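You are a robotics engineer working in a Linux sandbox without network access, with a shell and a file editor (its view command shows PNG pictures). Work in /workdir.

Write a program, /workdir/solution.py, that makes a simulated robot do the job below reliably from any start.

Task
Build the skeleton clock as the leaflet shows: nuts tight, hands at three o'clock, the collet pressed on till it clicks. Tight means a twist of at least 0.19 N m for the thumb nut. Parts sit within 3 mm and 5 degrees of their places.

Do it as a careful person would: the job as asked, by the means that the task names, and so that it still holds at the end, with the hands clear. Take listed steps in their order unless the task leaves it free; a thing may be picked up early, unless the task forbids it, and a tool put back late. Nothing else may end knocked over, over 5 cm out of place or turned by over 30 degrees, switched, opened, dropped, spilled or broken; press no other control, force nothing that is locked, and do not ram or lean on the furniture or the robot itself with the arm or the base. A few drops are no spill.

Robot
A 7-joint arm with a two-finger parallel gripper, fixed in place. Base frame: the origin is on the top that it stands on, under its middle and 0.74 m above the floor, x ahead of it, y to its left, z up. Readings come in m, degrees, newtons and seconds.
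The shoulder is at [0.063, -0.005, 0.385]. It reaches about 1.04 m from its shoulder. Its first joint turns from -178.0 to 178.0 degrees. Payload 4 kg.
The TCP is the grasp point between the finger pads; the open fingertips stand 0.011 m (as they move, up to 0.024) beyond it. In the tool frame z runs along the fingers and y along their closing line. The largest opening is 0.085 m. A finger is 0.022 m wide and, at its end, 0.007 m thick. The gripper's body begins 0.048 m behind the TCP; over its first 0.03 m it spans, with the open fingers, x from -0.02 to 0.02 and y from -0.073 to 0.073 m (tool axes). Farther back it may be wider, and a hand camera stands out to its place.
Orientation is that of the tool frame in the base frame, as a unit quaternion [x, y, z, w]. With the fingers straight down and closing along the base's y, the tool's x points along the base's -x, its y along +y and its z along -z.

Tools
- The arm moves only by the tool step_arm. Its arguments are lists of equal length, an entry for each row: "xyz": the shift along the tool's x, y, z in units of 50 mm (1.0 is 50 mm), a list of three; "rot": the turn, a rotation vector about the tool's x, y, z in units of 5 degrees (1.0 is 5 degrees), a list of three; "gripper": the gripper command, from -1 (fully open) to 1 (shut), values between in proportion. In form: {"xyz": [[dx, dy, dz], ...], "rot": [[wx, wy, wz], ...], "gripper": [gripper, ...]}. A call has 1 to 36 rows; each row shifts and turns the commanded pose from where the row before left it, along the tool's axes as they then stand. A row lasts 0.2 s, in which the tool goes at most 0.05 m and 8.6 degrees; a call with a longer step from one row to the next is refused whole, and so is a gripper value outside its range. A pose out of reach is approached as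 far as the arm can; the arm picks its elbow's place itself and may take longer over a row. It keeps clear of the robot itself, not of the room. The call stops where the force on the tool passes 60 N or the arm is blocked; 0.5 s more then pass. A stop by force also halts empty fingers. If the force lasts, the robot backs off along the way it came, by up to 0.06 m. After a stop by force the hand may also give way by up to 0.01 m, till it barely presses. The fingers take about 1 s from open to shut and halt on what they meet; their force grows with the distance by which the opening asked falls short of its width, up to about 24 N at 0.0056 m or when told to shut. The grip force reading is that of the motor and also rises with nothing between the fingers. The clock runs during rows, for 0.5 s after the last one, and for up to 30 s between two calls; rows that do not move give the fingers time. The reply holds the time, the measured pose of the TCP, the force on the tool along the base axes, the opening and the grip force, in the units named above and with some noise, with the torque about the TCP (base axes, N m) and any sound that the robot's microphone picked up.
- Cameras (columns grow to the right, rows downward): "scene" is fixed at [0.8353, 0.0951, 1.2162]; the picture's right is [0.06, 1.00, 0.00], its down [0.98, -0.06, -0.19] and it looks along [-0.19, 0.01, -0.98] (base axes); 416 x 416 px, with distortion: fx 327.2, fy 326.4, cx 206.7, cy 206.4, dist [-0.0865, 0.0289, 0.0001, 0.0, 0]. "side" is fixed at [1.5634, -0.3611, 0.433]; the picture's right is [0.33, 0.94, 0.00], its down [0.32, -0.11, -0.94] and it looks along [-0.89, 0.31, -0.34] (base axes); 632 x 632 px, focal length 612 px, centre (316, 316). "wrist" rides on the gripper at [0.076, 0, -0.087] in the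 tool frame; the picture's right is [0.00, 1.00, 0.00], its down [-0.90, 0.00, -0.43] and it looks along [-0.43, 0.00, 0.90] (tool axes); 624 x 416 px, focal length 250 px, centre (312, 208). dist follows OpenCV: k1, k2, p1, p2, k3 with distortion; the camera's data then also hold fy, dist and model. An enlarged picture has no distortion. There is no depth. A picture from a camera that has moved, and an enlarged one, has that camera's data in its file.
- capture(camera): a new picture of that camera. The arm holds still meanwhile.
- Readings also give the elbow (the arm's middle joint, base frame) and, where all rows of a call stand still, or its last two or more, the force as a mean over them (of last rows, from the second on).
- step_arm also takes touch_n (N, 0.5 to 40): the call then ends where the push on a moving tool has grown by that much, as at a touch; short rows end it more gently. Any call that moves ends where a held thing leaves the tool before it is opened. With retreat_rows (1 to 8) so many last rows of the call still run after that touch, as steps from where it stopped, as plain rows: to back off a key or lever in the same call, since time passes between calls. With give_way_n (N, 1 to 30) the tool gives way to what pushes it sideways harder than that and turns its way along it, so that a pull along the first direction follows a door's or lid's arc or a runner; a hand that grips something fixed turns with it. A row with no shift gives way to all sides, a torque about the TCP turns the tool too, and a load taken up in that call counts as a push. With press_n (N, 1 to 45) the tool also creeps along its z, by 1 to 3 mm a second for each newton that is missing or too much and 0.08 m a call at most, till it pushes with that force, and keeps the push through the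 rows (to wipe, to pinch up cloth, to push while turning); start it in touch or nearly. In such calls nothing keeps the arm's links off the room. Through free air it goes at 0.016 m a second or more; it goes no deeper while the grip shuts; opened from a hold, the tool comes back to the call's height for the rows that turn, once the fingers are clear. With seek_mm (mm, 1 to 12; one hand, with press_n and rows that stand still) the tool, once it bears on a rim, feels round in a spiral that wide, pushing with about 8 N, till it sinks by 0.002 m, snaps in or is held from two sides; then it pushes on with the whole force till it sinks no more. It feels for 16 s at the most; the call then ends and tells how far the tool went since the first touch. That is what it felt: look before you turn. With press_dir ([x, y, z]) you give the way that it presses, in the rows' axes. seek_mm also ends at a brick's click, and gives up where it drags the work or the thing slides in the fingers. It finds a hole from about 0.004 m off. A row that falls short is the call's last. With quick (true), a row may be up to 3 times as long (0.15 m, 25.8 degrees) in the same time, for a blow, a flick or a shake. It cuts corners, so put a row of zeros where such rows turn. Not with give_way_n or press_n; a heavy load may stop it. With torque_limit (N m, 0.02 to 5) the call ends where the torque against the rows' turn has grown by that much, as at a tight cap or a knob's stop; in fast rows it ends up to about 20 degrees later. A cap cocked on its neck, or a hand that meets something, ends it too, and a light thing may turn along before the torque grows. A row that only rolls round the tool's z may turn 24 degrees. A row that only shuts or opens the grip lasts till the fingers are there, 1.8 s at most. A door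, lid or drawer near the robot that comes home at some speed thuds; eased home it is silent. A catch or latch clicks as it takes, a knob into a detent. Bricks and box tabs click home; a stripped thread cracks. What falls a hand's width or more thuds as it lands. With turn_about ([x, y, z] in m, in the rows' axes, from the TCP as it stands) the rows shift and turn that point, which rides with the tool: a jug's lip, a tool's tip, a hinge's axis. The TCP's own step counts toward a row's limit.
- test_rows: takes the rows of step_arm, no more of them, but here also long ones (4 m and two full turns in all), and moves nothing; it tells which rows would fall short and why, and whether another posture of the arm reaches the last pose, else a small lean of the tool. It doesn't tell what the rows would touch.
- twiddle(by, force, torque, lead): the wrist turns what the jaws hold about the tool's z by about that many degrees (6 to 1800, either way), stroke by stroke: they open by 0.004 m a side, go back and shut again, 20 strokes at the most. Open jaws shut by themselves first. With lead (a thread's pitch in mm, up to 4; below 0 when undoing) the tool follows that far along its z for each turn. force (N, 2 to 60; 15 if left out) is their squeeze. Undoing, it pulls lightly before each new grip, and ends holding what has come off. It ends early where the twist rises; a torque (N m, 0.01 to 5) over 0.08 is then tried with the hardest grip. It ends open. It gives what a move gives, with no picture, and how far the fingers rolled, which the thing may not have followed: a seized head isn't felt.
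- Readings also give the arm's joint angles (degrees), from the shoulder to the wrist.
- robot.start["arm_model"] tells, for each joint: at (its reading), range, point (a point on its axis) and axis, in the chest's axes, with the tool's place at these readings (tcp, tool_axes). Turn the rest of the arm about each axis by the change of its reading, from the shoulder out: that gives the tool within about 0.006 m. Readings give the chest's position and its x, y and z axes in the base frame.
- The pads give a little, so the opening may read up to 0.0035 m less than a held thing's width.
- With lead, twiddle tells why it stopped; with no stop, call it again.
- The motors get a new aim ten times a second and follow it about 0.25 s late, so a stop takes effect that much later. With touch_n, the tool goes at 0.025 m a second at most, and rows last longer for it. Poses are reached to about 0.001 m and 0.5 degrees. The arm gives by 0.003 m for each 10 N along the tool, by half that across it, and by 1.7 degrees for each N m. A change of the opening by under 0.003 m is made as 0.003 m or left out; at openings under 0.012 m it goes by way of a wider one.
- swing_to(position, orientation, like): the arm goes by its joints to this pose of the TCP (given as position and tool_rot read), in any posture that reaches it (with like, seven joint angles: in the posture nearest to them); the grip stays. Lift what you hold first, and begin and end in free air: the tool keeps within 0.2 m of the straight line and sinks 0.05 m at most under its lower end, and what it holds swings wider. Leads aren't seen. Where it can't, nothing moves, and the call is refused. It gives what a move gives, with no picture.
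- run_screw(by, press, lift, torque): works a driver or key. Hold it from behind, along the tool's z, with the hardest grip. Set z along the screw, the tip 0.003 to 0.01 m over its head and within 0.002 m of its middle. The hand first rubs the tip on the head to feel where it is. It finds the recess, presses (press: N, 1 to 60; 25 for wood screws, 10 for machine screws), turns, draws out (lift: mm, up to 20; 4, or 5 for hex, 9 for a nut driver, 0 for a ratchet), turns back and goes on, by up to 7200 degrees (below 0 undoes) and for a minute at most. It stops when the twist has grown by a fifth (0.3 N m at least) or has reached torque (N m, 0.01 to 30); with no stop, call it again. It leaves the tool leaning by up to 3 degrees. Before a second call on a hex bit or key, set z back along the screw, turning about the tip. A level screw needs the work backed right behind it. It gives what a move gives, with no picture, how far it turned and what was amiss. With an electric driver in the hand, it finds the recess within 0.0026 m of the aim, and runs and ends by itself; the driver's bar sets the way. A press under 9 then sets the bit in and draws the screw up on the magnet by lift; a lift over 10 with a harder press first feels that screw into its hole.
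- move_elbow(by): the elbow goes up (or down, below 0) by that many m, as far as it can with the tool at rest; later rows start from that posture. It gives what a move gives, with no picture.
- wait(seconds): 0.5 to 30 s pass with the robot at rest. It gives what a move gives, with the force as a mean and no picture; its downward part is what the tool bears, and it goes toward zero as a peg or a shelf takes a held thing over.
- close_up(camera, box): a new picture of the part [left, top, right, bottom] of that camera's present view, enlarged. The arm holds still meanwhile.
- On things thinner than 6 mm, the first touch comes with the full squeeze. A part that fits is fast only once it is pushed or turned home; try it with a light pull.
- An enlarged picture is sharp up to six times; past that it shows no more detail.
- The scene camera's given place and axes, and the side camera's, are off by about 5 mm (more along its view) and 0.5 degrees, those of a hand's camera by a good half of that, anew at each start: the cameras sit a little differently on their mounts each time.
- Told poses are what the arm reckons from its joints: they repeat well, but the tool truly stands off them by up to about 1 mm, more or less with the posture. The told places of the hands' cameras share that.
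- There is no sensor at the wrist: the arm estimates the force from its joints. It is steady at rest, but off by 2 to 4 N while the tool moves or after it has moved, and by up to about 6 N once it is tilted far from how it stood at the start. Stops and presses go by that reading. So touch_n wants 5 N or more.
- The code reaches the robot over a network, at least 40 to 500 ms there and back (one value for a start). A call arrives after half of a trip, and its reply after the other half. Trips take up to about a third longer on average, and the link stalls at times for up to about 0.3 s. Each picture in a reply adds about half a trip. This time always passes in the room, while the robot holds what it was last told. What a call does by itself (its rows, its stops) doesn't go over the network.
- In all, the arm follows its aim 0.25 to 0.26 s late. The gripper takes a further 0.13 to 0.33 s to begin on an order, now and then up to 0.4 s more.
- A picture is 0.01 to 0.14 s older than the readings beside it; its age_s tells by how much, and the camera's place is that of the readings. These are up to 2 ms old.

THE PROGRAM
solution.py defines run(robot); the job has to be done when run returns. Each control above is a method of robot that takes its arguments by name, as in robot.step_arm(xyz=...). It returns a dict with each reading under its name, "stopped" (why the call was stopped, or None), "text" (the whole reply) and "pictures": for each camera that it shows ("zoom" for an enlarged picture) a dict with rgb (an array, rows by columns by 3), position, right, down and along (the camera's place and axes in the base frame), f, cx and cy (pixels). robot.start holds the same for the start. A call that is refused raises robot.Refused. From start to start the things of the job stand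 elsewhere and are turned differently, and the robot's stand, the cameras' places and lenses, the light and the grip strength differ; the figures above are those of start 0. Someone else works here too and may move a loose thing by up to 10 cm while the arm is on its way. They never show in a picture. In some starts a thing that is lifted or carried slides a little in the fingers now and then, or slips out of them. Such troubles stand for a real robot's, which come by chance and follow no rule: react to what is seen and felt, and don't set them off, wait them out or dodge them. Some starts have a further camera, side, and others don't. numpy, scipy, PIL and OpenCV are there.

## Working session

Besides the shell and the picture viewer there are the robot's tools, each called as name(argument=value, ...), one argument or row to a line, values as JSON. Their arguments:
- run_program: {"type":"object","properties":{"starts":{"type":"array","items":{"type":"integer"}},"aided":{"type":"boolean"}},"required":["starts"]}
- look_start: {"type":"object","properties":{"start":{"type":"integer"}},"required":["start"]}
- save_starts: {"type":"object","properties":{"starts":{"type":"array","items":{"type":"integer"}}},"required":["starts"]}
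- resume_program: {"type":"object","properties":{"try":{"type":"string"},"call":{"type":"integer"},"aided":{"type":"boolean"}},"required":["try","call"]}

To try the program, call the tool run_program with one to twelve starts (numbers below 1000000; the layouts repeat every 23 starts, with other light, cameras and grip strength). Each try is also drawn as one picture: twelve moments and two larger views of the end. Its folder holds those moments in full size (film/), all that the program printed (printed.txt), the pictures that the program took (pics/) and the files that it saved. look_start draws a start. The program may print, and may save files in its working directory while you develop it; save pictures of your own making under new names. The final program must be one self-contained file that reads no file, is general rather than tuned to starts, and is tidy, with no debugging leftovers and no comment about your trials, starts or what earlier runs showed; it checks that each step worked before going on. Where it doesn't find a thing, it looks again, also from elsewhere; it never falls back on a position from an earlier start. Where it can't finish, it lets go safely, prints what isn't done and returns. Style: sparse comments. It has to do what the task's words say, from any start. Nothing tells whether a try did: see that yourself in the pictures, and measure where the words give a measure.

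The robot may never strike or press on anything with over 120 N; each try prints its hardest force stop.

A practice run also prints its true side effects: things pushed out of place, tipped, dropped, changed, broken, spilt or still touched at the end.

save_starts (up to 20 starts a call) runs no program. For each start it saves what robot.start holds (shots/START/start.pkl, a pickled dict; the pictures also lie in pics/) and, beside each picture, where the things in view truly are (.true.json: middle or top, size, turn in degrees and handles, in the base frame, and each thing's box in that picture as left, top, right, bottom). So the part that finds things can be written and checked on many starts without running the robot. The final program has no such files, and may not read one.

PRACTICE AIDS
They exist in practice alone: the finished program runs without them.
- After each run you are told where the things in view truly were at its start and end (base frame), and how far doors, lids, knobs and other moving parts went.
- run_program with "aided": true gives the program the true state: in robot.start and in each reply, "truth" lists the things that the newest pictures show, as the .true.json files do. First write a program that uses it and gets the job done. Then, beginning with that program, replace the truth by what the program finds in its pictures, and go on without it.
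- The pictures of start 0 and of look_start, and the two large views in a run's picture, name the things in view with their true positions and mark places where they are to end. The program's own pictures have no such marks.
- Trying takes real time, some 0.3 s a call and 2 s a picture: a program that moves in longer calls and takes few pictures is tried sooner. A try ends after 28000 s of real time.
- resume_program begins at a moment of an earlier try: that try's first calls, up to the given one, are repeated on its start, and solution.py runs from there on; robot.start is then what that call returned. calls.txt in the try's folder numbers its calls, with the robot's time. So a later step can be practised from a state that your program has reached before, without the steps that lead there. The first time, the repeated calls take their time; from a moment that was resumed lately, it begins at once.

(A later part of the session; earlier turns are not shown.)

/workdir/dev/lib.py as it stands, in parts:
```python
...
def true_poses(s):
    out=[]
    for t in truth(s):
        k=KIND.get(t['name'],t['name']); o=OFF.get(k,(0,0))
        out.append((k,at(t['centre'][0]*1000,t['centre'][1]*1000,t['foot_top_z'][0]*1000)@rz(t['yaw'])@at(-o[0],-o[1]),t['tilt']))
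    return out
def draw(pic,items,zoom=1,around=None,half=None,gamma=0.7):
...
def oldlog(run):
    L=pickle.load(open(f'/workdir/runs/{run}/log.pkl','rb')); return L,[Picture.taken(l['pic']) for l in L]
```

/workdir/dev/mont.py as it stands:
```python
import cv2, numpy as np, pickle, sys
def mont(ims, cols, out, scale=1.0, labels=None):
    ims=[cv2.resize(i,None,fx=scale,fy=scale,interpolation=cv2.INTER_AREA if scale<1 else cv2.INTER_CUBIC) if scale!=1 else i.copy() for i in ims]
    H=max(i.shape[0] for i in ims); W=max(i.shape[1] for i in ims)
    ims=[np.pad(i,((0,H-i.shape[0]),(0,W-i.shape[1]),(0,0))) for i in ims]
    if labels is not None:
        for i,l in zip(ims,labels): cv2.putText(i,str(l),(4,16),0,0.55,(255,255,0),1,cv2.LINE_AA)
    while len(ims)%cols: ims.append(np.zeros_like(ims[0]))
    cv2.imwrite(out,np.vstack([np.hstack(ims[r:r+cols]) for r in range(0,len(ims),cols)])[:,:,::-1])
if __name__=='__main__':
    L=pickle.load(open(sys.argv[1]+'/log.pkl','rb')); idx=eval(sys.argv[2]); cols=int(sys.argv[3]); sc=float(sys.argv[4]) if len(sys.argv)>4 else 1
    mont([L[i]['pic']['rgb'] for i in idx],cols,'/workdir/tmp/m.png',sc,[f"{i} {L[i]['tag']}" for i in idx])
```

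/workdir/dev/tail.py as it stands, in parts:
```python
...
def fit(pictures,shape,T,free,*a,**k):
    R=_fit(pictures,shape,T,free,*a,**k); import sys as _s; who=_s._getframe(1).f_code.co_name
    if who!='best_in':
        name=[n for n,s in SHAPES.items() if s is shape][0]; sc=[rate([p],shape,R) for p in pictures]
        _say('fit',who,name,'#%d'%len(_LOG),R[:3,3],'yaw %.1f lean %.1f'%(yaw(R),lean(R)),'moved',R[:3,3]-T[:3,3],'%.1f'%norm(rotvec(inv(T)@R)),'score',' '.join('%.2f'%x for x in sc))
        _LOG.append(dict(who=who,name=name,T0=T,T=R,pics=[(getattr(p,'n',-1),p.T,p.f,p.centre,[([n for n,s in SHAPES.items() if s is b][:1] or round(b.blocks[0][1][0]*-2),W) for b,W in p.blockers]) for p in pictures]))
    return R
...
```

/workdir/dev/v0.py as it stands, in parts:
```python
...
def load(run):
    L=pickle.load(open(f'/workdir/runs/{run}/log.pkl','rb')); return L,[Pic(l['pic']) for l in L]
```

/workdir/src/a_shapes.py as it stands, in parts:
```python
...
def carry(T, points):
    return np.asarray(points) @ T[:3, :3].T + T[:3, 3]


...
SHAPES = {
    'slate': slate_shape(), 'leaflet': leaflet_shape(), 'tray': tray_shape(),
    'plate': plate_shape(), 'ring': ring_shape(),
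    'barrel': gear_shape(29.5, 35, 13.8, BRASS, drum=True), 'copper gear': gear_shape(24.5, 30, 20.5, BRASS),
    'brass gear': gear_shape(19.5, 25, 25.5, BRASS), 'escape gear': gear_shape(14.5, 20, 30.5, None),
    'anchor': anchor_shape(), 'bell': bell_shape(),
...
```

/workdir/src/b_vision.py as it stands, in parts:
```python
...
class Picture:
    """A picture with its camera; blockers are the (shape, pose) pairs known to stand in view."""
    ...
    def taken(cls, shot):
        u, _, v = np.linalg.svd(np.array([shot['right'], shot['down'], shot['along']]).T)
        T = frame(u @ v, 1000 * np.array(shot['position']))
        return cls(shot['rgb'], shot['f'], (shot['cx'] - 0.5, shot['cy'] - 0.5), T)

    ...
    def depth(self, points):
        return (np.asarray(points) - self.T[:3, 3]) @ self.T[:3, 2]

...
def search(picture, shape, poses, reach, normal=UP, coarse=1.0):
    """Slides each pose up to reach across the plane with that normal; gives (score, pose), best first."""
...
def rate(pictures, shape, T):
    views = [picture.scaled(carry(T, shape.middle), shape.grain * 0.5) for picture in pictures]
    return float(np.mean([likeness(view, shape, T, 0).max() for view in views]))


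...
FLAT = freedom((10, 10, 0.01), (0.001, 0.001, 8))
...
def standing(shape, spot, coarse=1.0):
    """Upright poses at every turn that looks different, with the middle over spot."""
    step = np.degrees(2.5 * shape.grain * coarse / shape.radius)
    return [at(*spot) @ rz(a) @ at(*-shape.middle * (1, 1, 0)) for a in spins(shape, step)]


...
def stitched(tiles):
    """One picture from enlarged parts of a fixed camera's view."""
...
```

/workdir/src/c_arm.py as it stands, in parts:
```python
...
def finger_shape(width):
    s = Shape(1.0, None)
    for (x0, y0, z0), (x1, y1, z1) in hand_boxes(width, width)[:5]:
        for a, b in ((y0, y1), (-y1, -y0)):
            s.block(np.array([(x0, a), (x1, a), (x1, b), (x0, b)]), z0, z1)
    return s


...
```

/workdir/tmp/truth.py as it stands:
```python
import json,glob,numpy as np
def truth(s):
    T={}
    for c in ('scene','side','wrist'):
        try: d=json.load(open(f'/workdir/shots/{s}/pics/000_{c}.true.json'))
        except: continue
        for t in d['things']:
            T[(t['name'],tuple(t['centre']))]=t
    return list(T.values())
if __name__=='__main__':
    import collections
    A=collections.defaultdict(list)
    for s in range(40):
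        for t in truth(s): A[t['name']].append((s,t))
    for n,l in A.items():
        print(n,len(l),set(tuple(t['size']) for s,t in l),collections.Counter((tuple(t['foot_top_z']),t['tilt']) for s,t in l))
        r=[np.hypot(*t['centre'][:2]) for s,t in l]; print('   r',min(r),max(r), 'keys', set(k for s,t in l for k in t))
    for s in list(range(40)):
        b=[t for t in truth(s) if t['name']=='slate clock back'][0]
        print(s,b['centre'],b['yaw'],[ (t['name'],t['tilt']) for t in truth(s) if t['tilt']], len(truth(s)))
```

```bash
cd /workdir; grep -n "survey\|seating" runs/011_start17/trace.txt | cut -c1-420; sed -n '5,62p' runs/011_start17/trace.txt | cut -c1-200; grep "seated\|release at\|STEP" runs/011_start17/trace.txt
```

```text
4:[12 10s] survey 23s leaflet:1.06 slate:1.05 tray:1.02 tray:1.01 ring:1.22 plate:1.02 minute hand:1.02 barrel:0.93 anchor:0.94 hour hand:1.01 copper gear:0.87 pillar:0.90 brass gear:0.85 pillar:0.86 pillar:0.86 nut:0.99 nut:0.99 nut:0.99 pillar:0.79 nut:0.92 collet:0.93 bell:0.50
19:[20 56s] seating [-1.6  0.8  1.9] [-3.1  1.2 -7.6]
[13 43s]     step_arm 32  [486.7  71.6 219.5] F [ 0.5 -0.3 -0.7] w 40.3 [ 26  31  25 106 -18  47 -63]  
[14 43s] ['stopped', 'text', '1.43 times; it has an f, cx and cy of its own', 'pictures']
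[14 43s]     look f 358 skew [ 1.  -0.2  0.3]
[14 43s] fit calibrate slate #0 [520.1  63.9   0. ] yaw 135.4 lean 0.0 moved [0.4 0.4 0. ] 0.3 score 0.93
[15 47s]     step_arm 16  [430.9  33.6 189.5] F [ 0.6 -1.6  0.2] w 40.3 [  6  23   2 130  -3  16   3]  
[16 47s]     look f 334 skew [ 0.7 -0.1  0.1]
[16 47s] fit calibrate slate #1 [524.1  65.7   0. ] yaw 135.4 lean 0.0 moved [-0.2  1.4  0. ] 0.0 score 0.92
[17 52s]     step_arm 16  [493.3   6.7 219.9] F [-0.3 -0.7 -1.1] w 40.3 [-12  31 -18 104  13  46  68]  
[18 52s]     look f 359 skew [ 0.9 -0.2 -0. ]
[18 52s] fit calibrate slate #2 [524.2  70.2   0. ] yaw 135.3 lean 0.0 moved [-0.2  2.5  0. ] 0.1 score 0.94
[19 56s]     step_arm 17  [521.3  42.5 261.2] F [ 0.8 -0.8 -0.7] w 40.3 [ 6 40  1 79  0 77  1]  
[20 56s]     look f 407 skew [ 0.9 -0.3  0. ]
[20 56s] fit calibrate slate #3 [524.9  65.1   0. ] yaw 135.4 lean 0.0 moved [0.1 1.5 0. ] 0.1 score 1.04
[20 56s] fit calibrate slate #4 [520.9  67.8   0.1] yaw 136.1 lean 0.1 moved [-4.   2.6  0.1] 0.7 score 0.94 0.93 0.95 1.04
[20 56s] seating [-1.6  0.8  1.9] [-3.1  1.2 -7.6]
[20 56s] STEP pillar cpu 25
[20 56s] grasp 0.1s cost 0.1 [ -7.9 605.9  55.7   0.    0. ] -> [ -4.9 441.8  62.6  -1.9   0.1] hold at [ -0.  -0. -14.] 
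[21 60s]     step_arm 11  [656.6   2.4 142.3] F [ 0.4 -1.   0.1] w 60.4 [ 2 54  4 72 -4 55 -6]  
[22 60s]     look f 566 skew [ 0.7 -0.4  0.3]
[22 60s] fit refresh tray #5 [ 672.3 -163.2   -0. ] yaw 135.6 lean 0.0 moved [-0.1 -2.4 -0. ] 0.0 score 0.65
[22 60s] fit refresh pillar #6 [669.7 -89.7   9. ] yaw 0.0 lean 0.0 moved [-0.6 -0.3 -0. ] 0.0 score 0.91
[22 60s] fit refresh pillar #7 [708.  -97.8   9. ] yaw 0.0 lean 0.0 moved [-0.6 -1.2 -0. ] 0.0 score 0.88
[22 60s] fit refresh nut #8 [731.5 -67.2   9. ] yaw -0.0 lean 0.0 moved [ 1.7 -0.7  0. ] 0.0 score 1.02
[22 60s] fit refresh nut #9 [ 624.1 -119.3    9. ] yaw 0.0 lean 0.0 moved [ 0.3  0.1 -0. ] 0.0 score 0.93
[22 60s] fit refresh nut #10 [621.4 -64.8   9. ] yaw 0.0 lean 0.0 moved [-0.5 -0.3 -0. ] 0.0 score 0.93
[22 60s] grasp 0.0s cost 0.3 [ -8.4 616.3  55.7  -0.    0. ] -> [ -4.9 441.8  62.6  -2.4   0.1] hold at [  0.  -0. -14.] 
[23 63s]     step_arm 8  [669.  -89.3 106.2] F [ 0.5 -0.2 -0.3] w 36.1 [-7 59  3 67 -4 54  2]  
[24 63s]     look f 854 skew [ 0.8 -0.2 -0. ]
[24 63s] fit triangulate pillar #11 [669.8 -89.7   9.2] yaw -0.0 lean 0.1 moved [ 0.3 -0.2 -1. ] 0.1 score 0.92 0.86
[24 63s] fit triangulate pillar #12 [669.7 -89.7   8.9] yaw -0.0 lean 0.0 moved [-0.  -0.  -0.3] 0.0 score 0.91 0.85
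[24 63s] grasp 0.1s cost 0.1 [ -8.4 616.3  55.6  -0.    0. ] -> [ -4.9 441.8  62.6  -2.4   0.1] hold at [  0.  -0. -14.] 
[25 65s]     step_arm 3  [668.3 -89.   87.2] F [ 0.2 -1.  -0.1] w 23.2 [-7 61  3 67 -4 52  3]  
[26 66s]     step_arm 3  [669.5 -89.7  88. ] F [-0.2 -0.8 -0.3] w 23.2 [-7 61  4 67 -4 52  2]  
[27 68s]     step_arm 3  [668.6 -89.6  87.9] F [ 0.2 -0.7  0.4] w 23.2 [-7 61  3 67 -4 52  3]  
[28 70s]     step_arm 8 {'touch_n': 9} [668.8 -89.8  55.1] F [-0.1 -1.1  1.7] w 23.2 [-7 64  3 67 -4 49  3]  
[29 71s]     step_arm 1  [668.9 -89.6  55.4] F [ 0.1 -0.4  1.9] w 15.2 [-7 64  3 67 -4 49  3]  
[30 72s]     step_arm 3  [669.2 -90.4  77.2] F [ 0.4 -1.  -0.9] w 15.2 [-7 62  3 67 -4 51  3]  
[31 76s]     step_arm 12  [498.9 -36.9 174.6] F [ 0.3 -0.3 -1. ] w 15.2 [ -3  35   3 106  -3  39   0]  
[32 76s]     look f 250 skew [ 1.  -0.4 -0.3]
[32 76s] fit gauge pillar #13 [499.  -37.7 129. ] yaw 1.4 lean 0.5 moved [-1.  -0.3  1.2] 0.8 score 0.86
[32 76s] fit track_slate slate #14 [520.2  67.8  -0.2] yaw 136.2 lean 0.1 moved [-0.8  0.  -0.3] 0.1 score 0.86
[33 78s]     step_arm 7  [499.1 -36.1 129.3] F [ 0.  -0.6  0. ] w 15.2 [ -3  40   2 108  -3  31   0]  
[34 78s]     look f 501 skew [ 1.1 -0.3 -0.5]
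[35 78s]     look f 250 skew [ 1.1 -0.3 -0.4]
[35 78s] fit gauge pillar #15 [499.4 -36.8  83.4] yaw 0.9 lean 0.2 moved [-0.2  0.1 -0.1] 0.2 score 0.86
[35 78s] fit track_slate slate #16 [520.3  67.1   0.3] yaw 136.2 lean 0.1 moved [ 0.2 -0.7  0.5] 0.0 score 0.87 0.70 0.00
[36 80s]     step_arm 3  [499.1 -36.9 128.3] F [ 0.  -0.6 -0.4] w 15.2 [ -3  40   3 108  -3  30   0]  
[37 81s]     step_arm 3  [499.2 -37.1 126.9] F [-0.4 -0.3 -0.3] w 15.2 [ -3  40   2 108  -3  30   0]  
[38 82s]     step_arm 3  [499.2 -37.  128. ] F [-0.5 -0.8 -0.5] w 15.2 [ -3  40   2 108  -3  30   1]  
[39 84s]     step_arm 3  [499.  -38.  127.7] F [ 0.  -0.7 -0.2] w 15.2 [ -3  40   3 108  -3  31   0]  
[40 88s]     step_arm 18 {'touch_n': 8} [499.8 -37.8  62. ] F [-1.7  0.   5.5] w 15.2 [ -3  49   2 108  -3  22   1]  
[40 88s] release at [-58.5  90.6  16.4]
[41 90s]     step_arm 1  [499.7 -37.8  62. ] F [-0.6 -0.4  0.5] w 22.8 [ -3  49   2 108  -3  22   1]  
[42 92s]     step_arm 7  [500.3 -38.8 112. ] F [0.2 0.3 0.1] w 22.8 [ -3  42   3 108  -3  29   0]  
[43 92s]     look f 808 skew [ 1.  -0.4 -0.4]
[43 92s] fit insert pillar #17 [500.1 -39.1  16.7] yaw 1.3 lean 0.3 moved [ 0.2 -0.2  0.2] 0.1 score 0.93
[43 92s] seated ('pillar', array([-58.9,  90.6,  16.6]), np.float64(-134.9))
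[43 92s] STEP pillar cpu 26
[20 56s] STEP pillar cpu 25
[40 88s] release at [-58.5  90.6  16.4]
[43 92s] seated ('pillar', array([-58.9,  90.6,  16.6]), np.float64(-134.9))
[43 92s] STEP pillar cpu 26
[62 122s] release at [57.7 90.4 15.5]
[65 126s] seated ('pillar', array([57.3, 90.2, 15.8]), np.float64(-120.0))
[65 126s] STEP pillar cpu 26
[86 158s] release at [-58.3 -79.8  16.3]
[89 162s] seated ('pillar', array([-58.3, -79.5,  16.7]), np.float64(-119.7))
[89 162s] STEP pillar cpu 27
[111 197s] release at [ 58.  -79.8  16.3]
[114 200s] seated ('pillar', array([ 58. , -80. ,  15.9]), np.float64(-75.3))
[114 200s] STEP barrel cpu 28
[132 230s] release at [ -0.3 -44.   16.3]
[135 234s] seated ('barrel', array([ -0. , -44.1,  16. ]), np.float64(-72.7))
[135 234s] STEP copper gear cpu 29
[154 267s] release at [-0.   0.1 16. ]
[157 271s] seated ('copper gear', array([ 0.2,  0.4, 15.6]), np.float64(-143.9))
[157 271s] STEP brass gear cpu 31
[179 304s] release at [24.1 30.9 16.4]
[182 307s] seated ('brass gear', array([24.3, 31.3, 16.2]), np.float64(-72.6))
[182 307s] STEP escape gear cpu 32
```

```bash
cd /workdir; cat >> dev/lib.py <<'E'
def picfile(run,n):
    f=_g.glob(f'/workdir/runs/{run}*/pics/{n:03d}_zoom.png')[0]; return f
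def shot(run,n):
    f=picfile(run,n); j=json.load(open(f[:-3]+'json')); j['rgb']=np.ascontiguousarray(cv2.imread(f)[:,:,::-1]); return Picture.taken(j)
def mosaics(run):
    ns=sorted(int(f.split('/')[-1].split('_')[0]) for f in _g.glob(f'/workdir/runs/{run}*/pics/*_zoom.json'))
    ns=[n for n in ns if cv2.imread(picfile(run,n)).shape[1]==416] if len(ns)<40 else [n for n in ns[:12] if cv2.imread(picfile(run,n)).shape[1]==416]
    return stitched([shot(run,n) for n in ns[:9]])
def fits(run): return pickle.load(open(_g.glob(f'/workdir/runs/{run}*/fits.pkl')[0],'rb'))
def fitpics(run,e,src=None):
    out=[]
    for n,T,f,c,bl in e['pics']:
        try: p=shot(run,n)
        except IndexError: p=shot(src,n)
        p.T=T; p.blockers=[(SHAPES[b[0]] if isinstance(b,list) else finger_shape(abs(b)),W) for b,W in bl]; out.append(p)
    return out
E
cat > dev/see.py <<'E'
# see.py RUN fitindex[:pic][w] ...   overlays of logged fits (w = whole picture);  pN = plain picture N
exec(open('/workdir/dev/lib.py').read())
run=sys.argv[1]; ims=[]; labs=[]; L=None
for a in sys.argv[2:]:
    if a[0]=='p': ims.append(draw(shot(run,int(a[1:])),[],0.8)); labs.append(a); continue
    L=L or fits(run); whole=a.endswith('w'); a=a.rstrip('w'); i,_,k=a.partition(':'); e=L[int(i)]; sh=SHAPES[e['name']]; ps=fitpics(run,e)
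    for p in ([ps[int(k)]] if k else ps):
        ims.append(draw(p,[(sh,e['T'])],0.8) if whole else draw(p,[(sh,e['T'])],333,carry(e['T'],sh.middle),sh.radius*1.25+3)); labs.append(f"{i} {e['who']} {e['name']}")
mont(ims,min(len(ims),1500//max(i.shape[1] for i in ims)),'/workdir/tmp/m.png',1,labs)
E
cat > dev/t7.py <<'E'
exec(open('/workdir/dev/lib.py').read())
ims=[]
for run,st in (('011',17),('009_start13',13),('009_start14',14),('009_start1',1)):
    W=mosaics(run) if run=='011' else stitched(oldlog(run)[1][1:10])
    for k in ('escape gear','bell'):
        T=[t for n,t,_ in true_poses(st) if n==k][0]; sh=SHAPES[k]
        r=search(W,sh,standing(sh,T[:3,3]),25); T=fit([W],sh,r[0][1],FLAT,None,0.4); print(st,k,'%.2f %.2f'%(r[0][0],rate([W],sh,T)),'mm/px %.2f'%(W.depth(T[:3,3])/W.f))
        ims+=[draw(W,[],190,carry(T,sh.middle),45,1),draw(W,[(sh,T)],190,carry(T,sh.middle),45,1)]
mont(ims,8,'tmp/m.png')
E
python3 dev/t7.py
```

```text
17 escape gear 0.33 0.34 mm/px 1.33
17 bell 0.48 0.47 mm/px 1.16
13 escape gear 0.48 0.47 mm/px 1.18
13 bell 0.61 0.61 mm/px 1.25
14 escape gear 0.51 0.51 mm/px 1.03
14 bell 0.57 0.56 mm/px 1.12
1 escape gear 0.24 0.22 mm/px 1.04
1 bell 0.64 0.64 mm/px 1.03
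```

View /workdir/tmp/m.png

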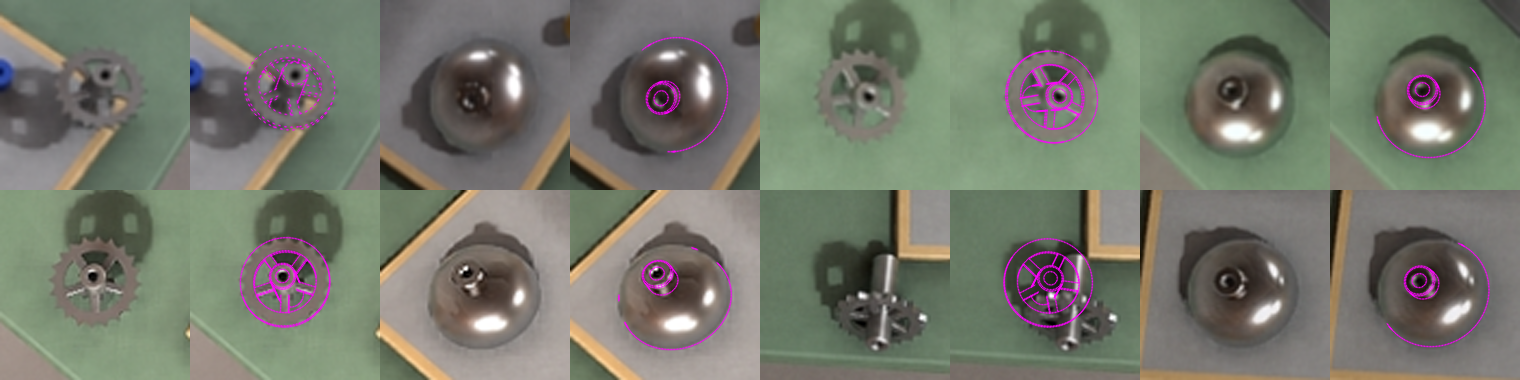

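```bash
cd /workdir; ls; ls src dev runs; wc -l src/*; cat src/a_shapes.py
```

```text
dev
pics
runs
shots
solution.py
src
start0
tmp
dev:
base0.py
build.sh
lib.py
m1.py
m2.py
m3.py
m4.py
m5.py
mont.py
opt.json
see.py
t1.py
t2.py
t3.py
t4.py
t5.py
t6.py
t7.py
tail.py
tune.py
v0.py

runs:
003_start10
004_start10
005_start10
006_start0
007_start10
008_start1
008_start11
008_start13
008_start14
009_start1
009_start13
009_start14
010_start17
011_start17

src:
a_shapes.py
b_vision.py
c_arm.py
d_plan.py
e_job.py
z_run.py
  324 src/a_shapes.py
  307 src/b_vision.py
  160 src/c_arm.py
  164 src/d_plan.py
  259 src/e_job.py
    8 src/z_run.py
 1222 total
"""Builds the skeleton clock. Lengths are in mm, angles in degrees, poses are 4x4 matrices."""
from functools import cached_property, lru_cache

import cv2
import numpy as np
from scipy.spatial.transform import Rotation

cv2.setNumThreads(1)
inv, norm = np.linalg.inv, np.linalg.norm
UP = np.array([0.0, 0.0, 1.0])


# ---------------------------------------------------------------- poses

def at(x=0.0, y=0.0, z=0.0):
    T = np.eye(4)
    T[:3, 3] = x, y, z
    return T


def frame(R, p=(0, 0, 0)):
    T = at(*p)
    T[:3, :3] = R
    return T


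def hinge(i, j, angle):
    T, c, s = np.eye(4), np.cos(np.radians(angle)), np.sin(np.radians(angle))
    T[i, i], T[i, j], T[j, i], T[j, j] = c, -s, s, c
    return T


def rx(angle):
    return hinge(1, 2, angle)


def ry(angle):
    return hinge(2, 0, angle)


def rz(angle):
    return hinge(0, 1, angle)


def rotor(vector):
    return frame(Rotation.from_rotvec(vector, degrees=True).as_matrix())


def rotvec(T):
    return Rotation.from_matrix(T[:3, :3]).as_rotvec(degrees=True)


def carry(T, points):
    return np.asarray(points) @ T[:3, :3].T + T[:3, 3]


def wrap(angle, period=360):
    return (angle + period / 2) % period - period / 2


def bearing(v):
    return np.degrees(np.arctan2(v[1], v[0]))


def lean(T):
    return np.degrees(np.arccos(np.clip(T[2, 2], -1, 1)))


def yaw(T):
    return bearing((T[0, 0] + T[1, 1], T[1, 0] - T[0, 1]))


def levelled(T):
    return at(*T[:3, 3]) @ rz(yaw(T))


def spaced(a, b, gap, least=1):
    n = max(least, round(norm(np.subtract(b, a)) / gap))
    return a + np.outer((np.arange(n) + 0.5) / n, np.subtract(b, a))


def circle(n):
    angles = (np.arange(n) + 0.5) * 2 * np.pi / n
    return np.c_[np.cos(angles), np.sin(angles), np.zeros(n)]


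# ---------------------------------------------------------------- shapes

class Shape:
    """A body of turned and extruded pieces: its edges, its bulk and points on its skin.

    grain is the size of a pixel at which it is searched for, tint weighs log(r, g, b) so that
    its tinted pieces stand out, and period is the turn about z after which it looks the same.
    """
    SKIN = 0.12

    def __init__(self, grain, tint, period=360, pitch=1.4):
        self.grain, self.tint, self.period, self.pitch = grain, tint, period, pitch
        self.edges, self.walls, self.cloud = np.zeros((0, 8)), np.zeros((0, 5)), np.zeros((0, 4))
        self.tubes, self.blocks = np.zeros((0, 6)), []

    def add_edges(self, points, tangents, pixels=(0, 99)):
        """pixels is the range of pixel sizes at which these edges show."""
        rows = np.c_[points, np.broadcast_to(tangents, points.shape), np.tile(pixels, (len(points), 1))]
        self.edges = np.r_[self.edges, rows]

    def add_skin(self, points, tinted):
        self.cloud = np.r_[self.cloud, np.c_[points, np.full(len(points), tinted)]]

    def lathe(self, profile, centre=(0, 0), bore=0.0, tinted=True, teeth=0.0):
        """Adds a turned piece; the profile lists (r, z) from its foot round the outside to its top."""
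        e, widest = self.SKIN, max(r for r, z in profile)
        for r, z in profile:
            if r:
                ring = circle(max(12, round(2 * np.pi * r / self.pitch)))
                self.add_edges(ring * r + (*centre, z), np.cross(UP, ring), (teeth * (r == widest), r / 2.5))
        for (r0, z0), (r1, z1) in zip(profile, profile[1:]):
            for r, z in np.r_[[(r1, z1)], spaced((r0, z0), (r1, z1), self.pitch)]:
                self.add_skin(circle(max(4, round(6 * r / self.pitch))) * r + (*centre, z), tinted)
            if z1 - z0 > 1:
                self.tubes = np.r_[self.tubes, [(*centre, bore and bore + e, min(r0, r1) - e, z0 + e, z1 - e)]]
                if not teeth:
                    heights = spaced((r0, z0), (r1, z1), self.pitch, least=3)
                    self.walls = np.r_[self.walls, [(*centre, z, r, (r1 - r0) / (z1 - z0)) for r, z in heights]]
        return self

    def block(self, outline, z0, z1):
        """Adds the bulk of a convex outline that runs anticlockwise."""
        sides = np.roll(outline, -1, 0) - outline
        out = np.c_[sides[:, 1], -sides[:, 0]] / norm(sides, axis=1)[:, None]
        normals = np.r_[np.c_[out, np.zeros(len(out))], [UP, -UP]]
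        self.blocks.append((normals, np.r_[(out * outline).sum(1), z1, -z0] - self.SKIN))
        return normals[:-2, :2], (out * outline).sum(1)

    def slab(self, outline, z0, z1, tinted=True, seams=()):
        outline = np.array(outline, float)
        normals, offsets = self.block(outline, z0, z1)
        gap = self.pitch
        for i, (a, b) in enumerate(zip(outline, np.roll(outline, -1, 0))):
            for z in (z0, z1):
                self.add_skin(np.r_[[(*a, z)], spaced((*a, z), (*b, z), gap)], tinted)
                if i not in seams:
                    self.add_edges(spaced((*a, z), (*b, z), self.pitch), (*(b - a) / norm(b - a), 0))
        grid = np.mgrid[tuple(slice(a, b, gap) for a, b in zip(outline.min(0), outline.max(0)))].reshape(2, -1).T
        grid = grid[(grid @ normals.T < offsets).all(1)]
        self.add_skin(np.c_[grid, np.full(len(grid), z1)], tinted)
        return self

    def bar(self, a, b, half, z0, z1, tinted=True, seams=(1, 3)):
        a, b = np.array(a, float), np.array(b, float)
        side = np.array([b[1] - a[1], a[0] - b[0]]) * half / norm(b - a)
        return self.slab([a + side, b + side, b - side, a - side], z0, z1, tinted, seams)

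    def finish(self):
        """Drops the edges that are buried where two pieces join."""
        P, e = self.edges[:, :3], 3 * self.SKIN
        x, y, inner, outer, z0, z1 = self.tubes.T
        r = np.hypot(P[:, :1] - x, P[:, 1:2] - y)
        level = (P[:, 2:] > z0 - e) & (P[:, 2:] < z1 + e)
        joined = (level & (r > inner + e) & (r < outer - e) & (r > 0.8 * outer)).any(1)
        for normals, offsets in self.blocks:
            slack = P @ normals.T - offsets
            joined |= (slack[:, :-2] < -e).all(1) & (slack[:, -2:] < e).all(1) & ~self.in_bore(r, level)
        self.edges = self.edges[~joined]
        low, high = self.cloud[:, :3].min(0), self.cloud[:, :3].max(0)
        self.middle, self.painted = (low + high) / 2, self.cloud[self.cloud[:, 3] > 0, :3]
        self.radius = norm(self.cloud[:, :3] - self.middle, axis=1).max()
        return self

    def in_bore(self, r, level):
        return (level & (self.tubes[:, 2] > 0) & (r < self.tubes[:, 2] + 1.2)).any(1)

    def outline(self, eye, pixel):
        """The points and tangents of the edges and silhouettes that show from eye at that pixel size."""
        stride = max(1, round(1.6 * pixel / self.pitch))
        walls = self.walls[self.walls[:, 3] > 2.5 * pixel][::stride]
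        edges = self.edges[(self.edges[:, 6] <= pixel) & (pixel < self.edges[:, 7])][::stride]
        x, y, z, r, slope = walls.T
        cosine = (r + slope * (eye[2] - z)) / np.hypot(eye[0] - x, eye[1] - y)
        spread, toward = np.arccos(np.clip(cosine, -1, 1)), np.arctan2(eye[1] - y, eye[0] - x)
        keep = np.tile(np.abs(cosine) < 0.97, 2)
        angle = np.r_[toward + spread, toward - spread][keep]
        x, y, z, r, slope = np.tile(walls, (2, 1))[keep].T
        rim = np.c_[x + r * np.cos(angle), y + r * np.sin(angle), z]
        along = np.cross(np.c_[np.cos(angle), np.sin(angle), -slope], rim - eye)
        points = np.r_[edges[:, :3], rim]
        tangents = np.r_[edges[:, 3:6], along / norm(along, axis=1)[:, None]]
        shown = ~self.hides(points, eye, pixel)
        return points[shown], tangents[shown]

    def hides(self, P, eye, pixel=0.0):
        D = eye - P + 1e-9
        x, y, inner, outer, z0, z1 = self.tubes[self.tubes[:, 3] > 2 * pixel].T
        qx, qy, dx, dy = P[:, :1] - x, P[:, 1:2] - y, D[:, :1], D[:, 1:2]
        a, b, c = dx * dx + dy * dy, qx * dx + qy * dy, qx * qx + qy * qy
        root = np.sqrt(np.maximum(b * b - a * (c - outer ** 2), 0))
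        t0, t1 = (z0 - P[:, 2:]) / D[:, 2:], (z1 - P[:, 2:]) / D[:, 2:]
        lo = np.maximum(np.maximum(np.minimum(t0, t1), 0), (-b - root) / a)
        hi = np.minimum(np.minimum(np.maximum(t0, t1), 1), (-b + root) / a)
        hidden = ((lo < hi) & (np.maximum((a * lo + 2 * b) * lo, (a * hi + 2 * b) * hi) + c > inner ** 2)).any(1)
        for normals, offsets in self.blocks:
            rate = normals @ D.T + 1e-12
            t = (offsets[:, None] - normals @ P.T) / rate
            hidden |= np.where(rate < 0, t, 0).max(0, initial=0) < np.where(rate > 0, t, 1).min(0, initial=1)
        return hidden


# ---------------------------------------------------------------- the kit

BRASS, BLUE, GREY = (1.0, 0, -1.0), (-1.0, 0, 1.0), (2.0, -4.0, 2.0)
DARK, WHITE = (-0.55,) * 3, (0.8,) * 3
STUDS = [(-58, 90), (58, 90), (-58, -80), (58, -80)]
CENTRE, BARREL, THIRD, ESCAPE, ANCHOR, POST = (0, 0), (0, -44), (23.8, 30.6), (0, 54.8), (0, 90), (0, 140)
SLATE_TOP, PLATE_TOP, TRAY_TOP = 16.0, 68.0, 9.0


def sleeve(r, height, mouth=3.1, bevel=0.6):
    return [(mouth, 0), (r - bevel, 0), (r, bevel), (r, height - bevel), (r - bevel, height), (mouth, height)]


def washer(inner, outer, z0, z1):
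    return [(inner, z0), (outer, z0), (outer, z1), (inner, z1)]


def slate_shape():
    s = Shape(7.0, DARK, pitch=2.5)
    right = [(75.5, -99.2), (75.5, 113), (33.4, 167.8), (20.6, 172.6)]
    s.slab(right + [(-x, y) for x, y in right[::-1]], 0, 15.1)
    for spot in STUDS:
        s.lathe([(2.8, 16), (2.8, 67.5)], spot, tinted=False)
        s.lathe([(2.95, 67.5), (2.95, 78), (2, 79)], spot, tinted=False)
    for spot, top in ((CENTRE, 108), (BARREL, 77), (THIRD, 71), (ESCAPE, 71), (ANCHOR, 71), (POST, 68)):
        s.lathe([(1.95, 16), (1.95, top - 1.7), (1, top)], spot, tinted=False)
    return s.lathe([(7.3, 16), (7.3, 34), (0, 34)], POST, tinted=False).finish()


def gear_shape(inner, outer, z, tint, drum=False):
    s = Shape(1.2, tint, period=72).lathe(sleeve(6, 47), bore=2.3, tinted=False)
    s.lathe(washer(inner, outer + 0.7, z, z + 3), bore=inner, teeth=0.7)
    for angle in range(0, 360, 72):
        s.bar(*carry(rz(angle), [(6, 0, 0), (inner, 0, 0)])[:, :2], 1.8, z, z + 3)
    if drum:
        s.lathe(washer(0, 26.8, 1.3, 13.3))
    return s.finish()


def anchor_shape():
    s = Shape(1.2, BLUE).lathe(sleeve(6, 47), bore=2.3, tinted=False)
    for side in (-1, 1):
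        s.bar((side * 5, -2), (side * 22.7, -8.8), 2.35, 30.5, 33.5)
        s.bar((side * 22.7, -6.8), (side * 22.4, -21.6), 2.3, 30.5, 33.5, seams=(3,))
    return s.finish()


def hand_shape(root, wide, half, tip):
    s = Shape(1.2, BLUE).lathe(sleeve(7, 10), bore=2.3).bar((0, 6.5), (0, root + 2), 1.8, 0, 1.5)
    return s.slab([(0, root), (half, wide), (0, tip), (-half, wide)], 0, 1.5).finish()


def ring_shape():
    s = Shape(3.3, WHITE, pitch=2.0).lathe(washer(50.7, 69, 7.4, 10.5), bore=50.7)
    s.lathe(sleeve(9, 10.2), bore=2.3, tinted=False).lathe(sleeve(7.5, 10.2), BARREL, 2.3, tinted=False)
    for a, b in (((8.5, 0), (50.7, 0)), ((-8.5, 0), (-50.7, 0)), ((0, -8.5), (0, -37))):
        s.bar(a, b, 3, 7.5, 9.5, tinted=False)
    return s.finish()


def plate_shape():
    s = Shape(3.3, BRASS, pitch=2.0)
    for spot in STUDS:
        s.lathe(washer(4.1, 9, 0, 4), spot, 3.4)
    for spot in (CENTRE, BARREL, THIRD, ESCAPE, ANCHOR):
        s.lathe(washer(2.8, 8.5, 0, 4), spot, 2.6)
    a, b, c, d = STUDS
    for ends in ((a, b), (c, d), (a, c), (b, d)):
        s.bar(*ends, 5.6, 0, 4)
    return s.bar((0, -80), ANCHOR, 6, 0, 4).bar((0, 30.6), (58, 30.6), 6, 0, 4).finish()


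def pillar_shape():
    half = [(4.2, 0), (7.9, 0), (7.9, 5.1), (6.4, 5.3), (6.4, 19.8), (7.9, 24)]
    return Shape(1.0, BRASS, period=0).lathe(half + [(r, 48 - z) for r, z in half[-2::-1]], bore=3.35).finish()


def nut_shape():
    profile = [(4.1, 0), (6.7, 0), *washer(6.7, 12.4, 3, 11.1), (6.1, 11.7), (4.1, 11.7)]
    return Shape(1.0, BRASS, period=0).lathe(profile, bore=3.1).finish()


def bell_shape():
    dome = [(24, 0), (25.7, 0.5), (25.4, 5), (23.5, 10.5), (19.5, 15), (13, 18.5), (7, 20)]
    s = Shape(1.0, None, period=0).lathe(dome)
    s.edges = s.edges[s.edges[:, 2] < 1]
    return s.lathe([(7, 20), (7, 27.4), (6.35, 28), (3.25, 28)], bore=2.3).finish()


def collet_shape():
    return Shape(0.8, BRASS, period=0, pitch=1.0).lathe([(3.1, 0), (6.9, 0), (6.9, 8.2), (6.2, 11.3), (0, 12.2)]).finish()


def tray_shape():
    s = Shape(8.0, GREY, period=180, pitch=4.0)
    return s.slab([(137, -160), (137, 160), (-137, 160), (-137, -160)], 0, TRAY_TOP).finish()


def leaflet_shape():
    s = Shape(12.0, WHITE, pitch=9.0)
    corners = carry(rx(60), [(-214, 0, 0), (214, 0, 0), (214, 304, 0), (-214, 304, 0)])
    for a, b in zip(corners, np.roll(corners, -1, 0)):
        s.add_edges(spaced(a, b, s.pitch), (b - a) / norm(b - a))
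    for start in np.linspace(corners[0], corners[3], 36):
        s.add_skin(np.linspace(start, start + (428, 0, 0), 50), True)
    return s.finish()


SHAPES = {
    'slate': slate_shape(), 'leaflet': leaflet_shape(), 'tray': tray_shape(),
    'plate': plate_shape(), 'ring': ring_shape(),
    'barrel': gear_shape(29.5, 35, 13.8, BRASS, drum=True), 'copper gear': gear_shape(24.5, 30, 20.5, BRASS),
    'brass gear': gear_shape(19.5, 25, 25.5, BRASS), 'escape gear': gear_shape(14.5, 20, 30.5, None),
    'anchor': anchor_shape(), 'bell': bell_shape(),
    'hour hand': hand_shape(20.9, 27, 6.5, 38), 'minute hand': hand_shape(42.8, 48.9, 3.9, 60),
    'pillar': pillar_shape(), 'nut': nut_shape(), 'collet': collet_shape(),
}
```

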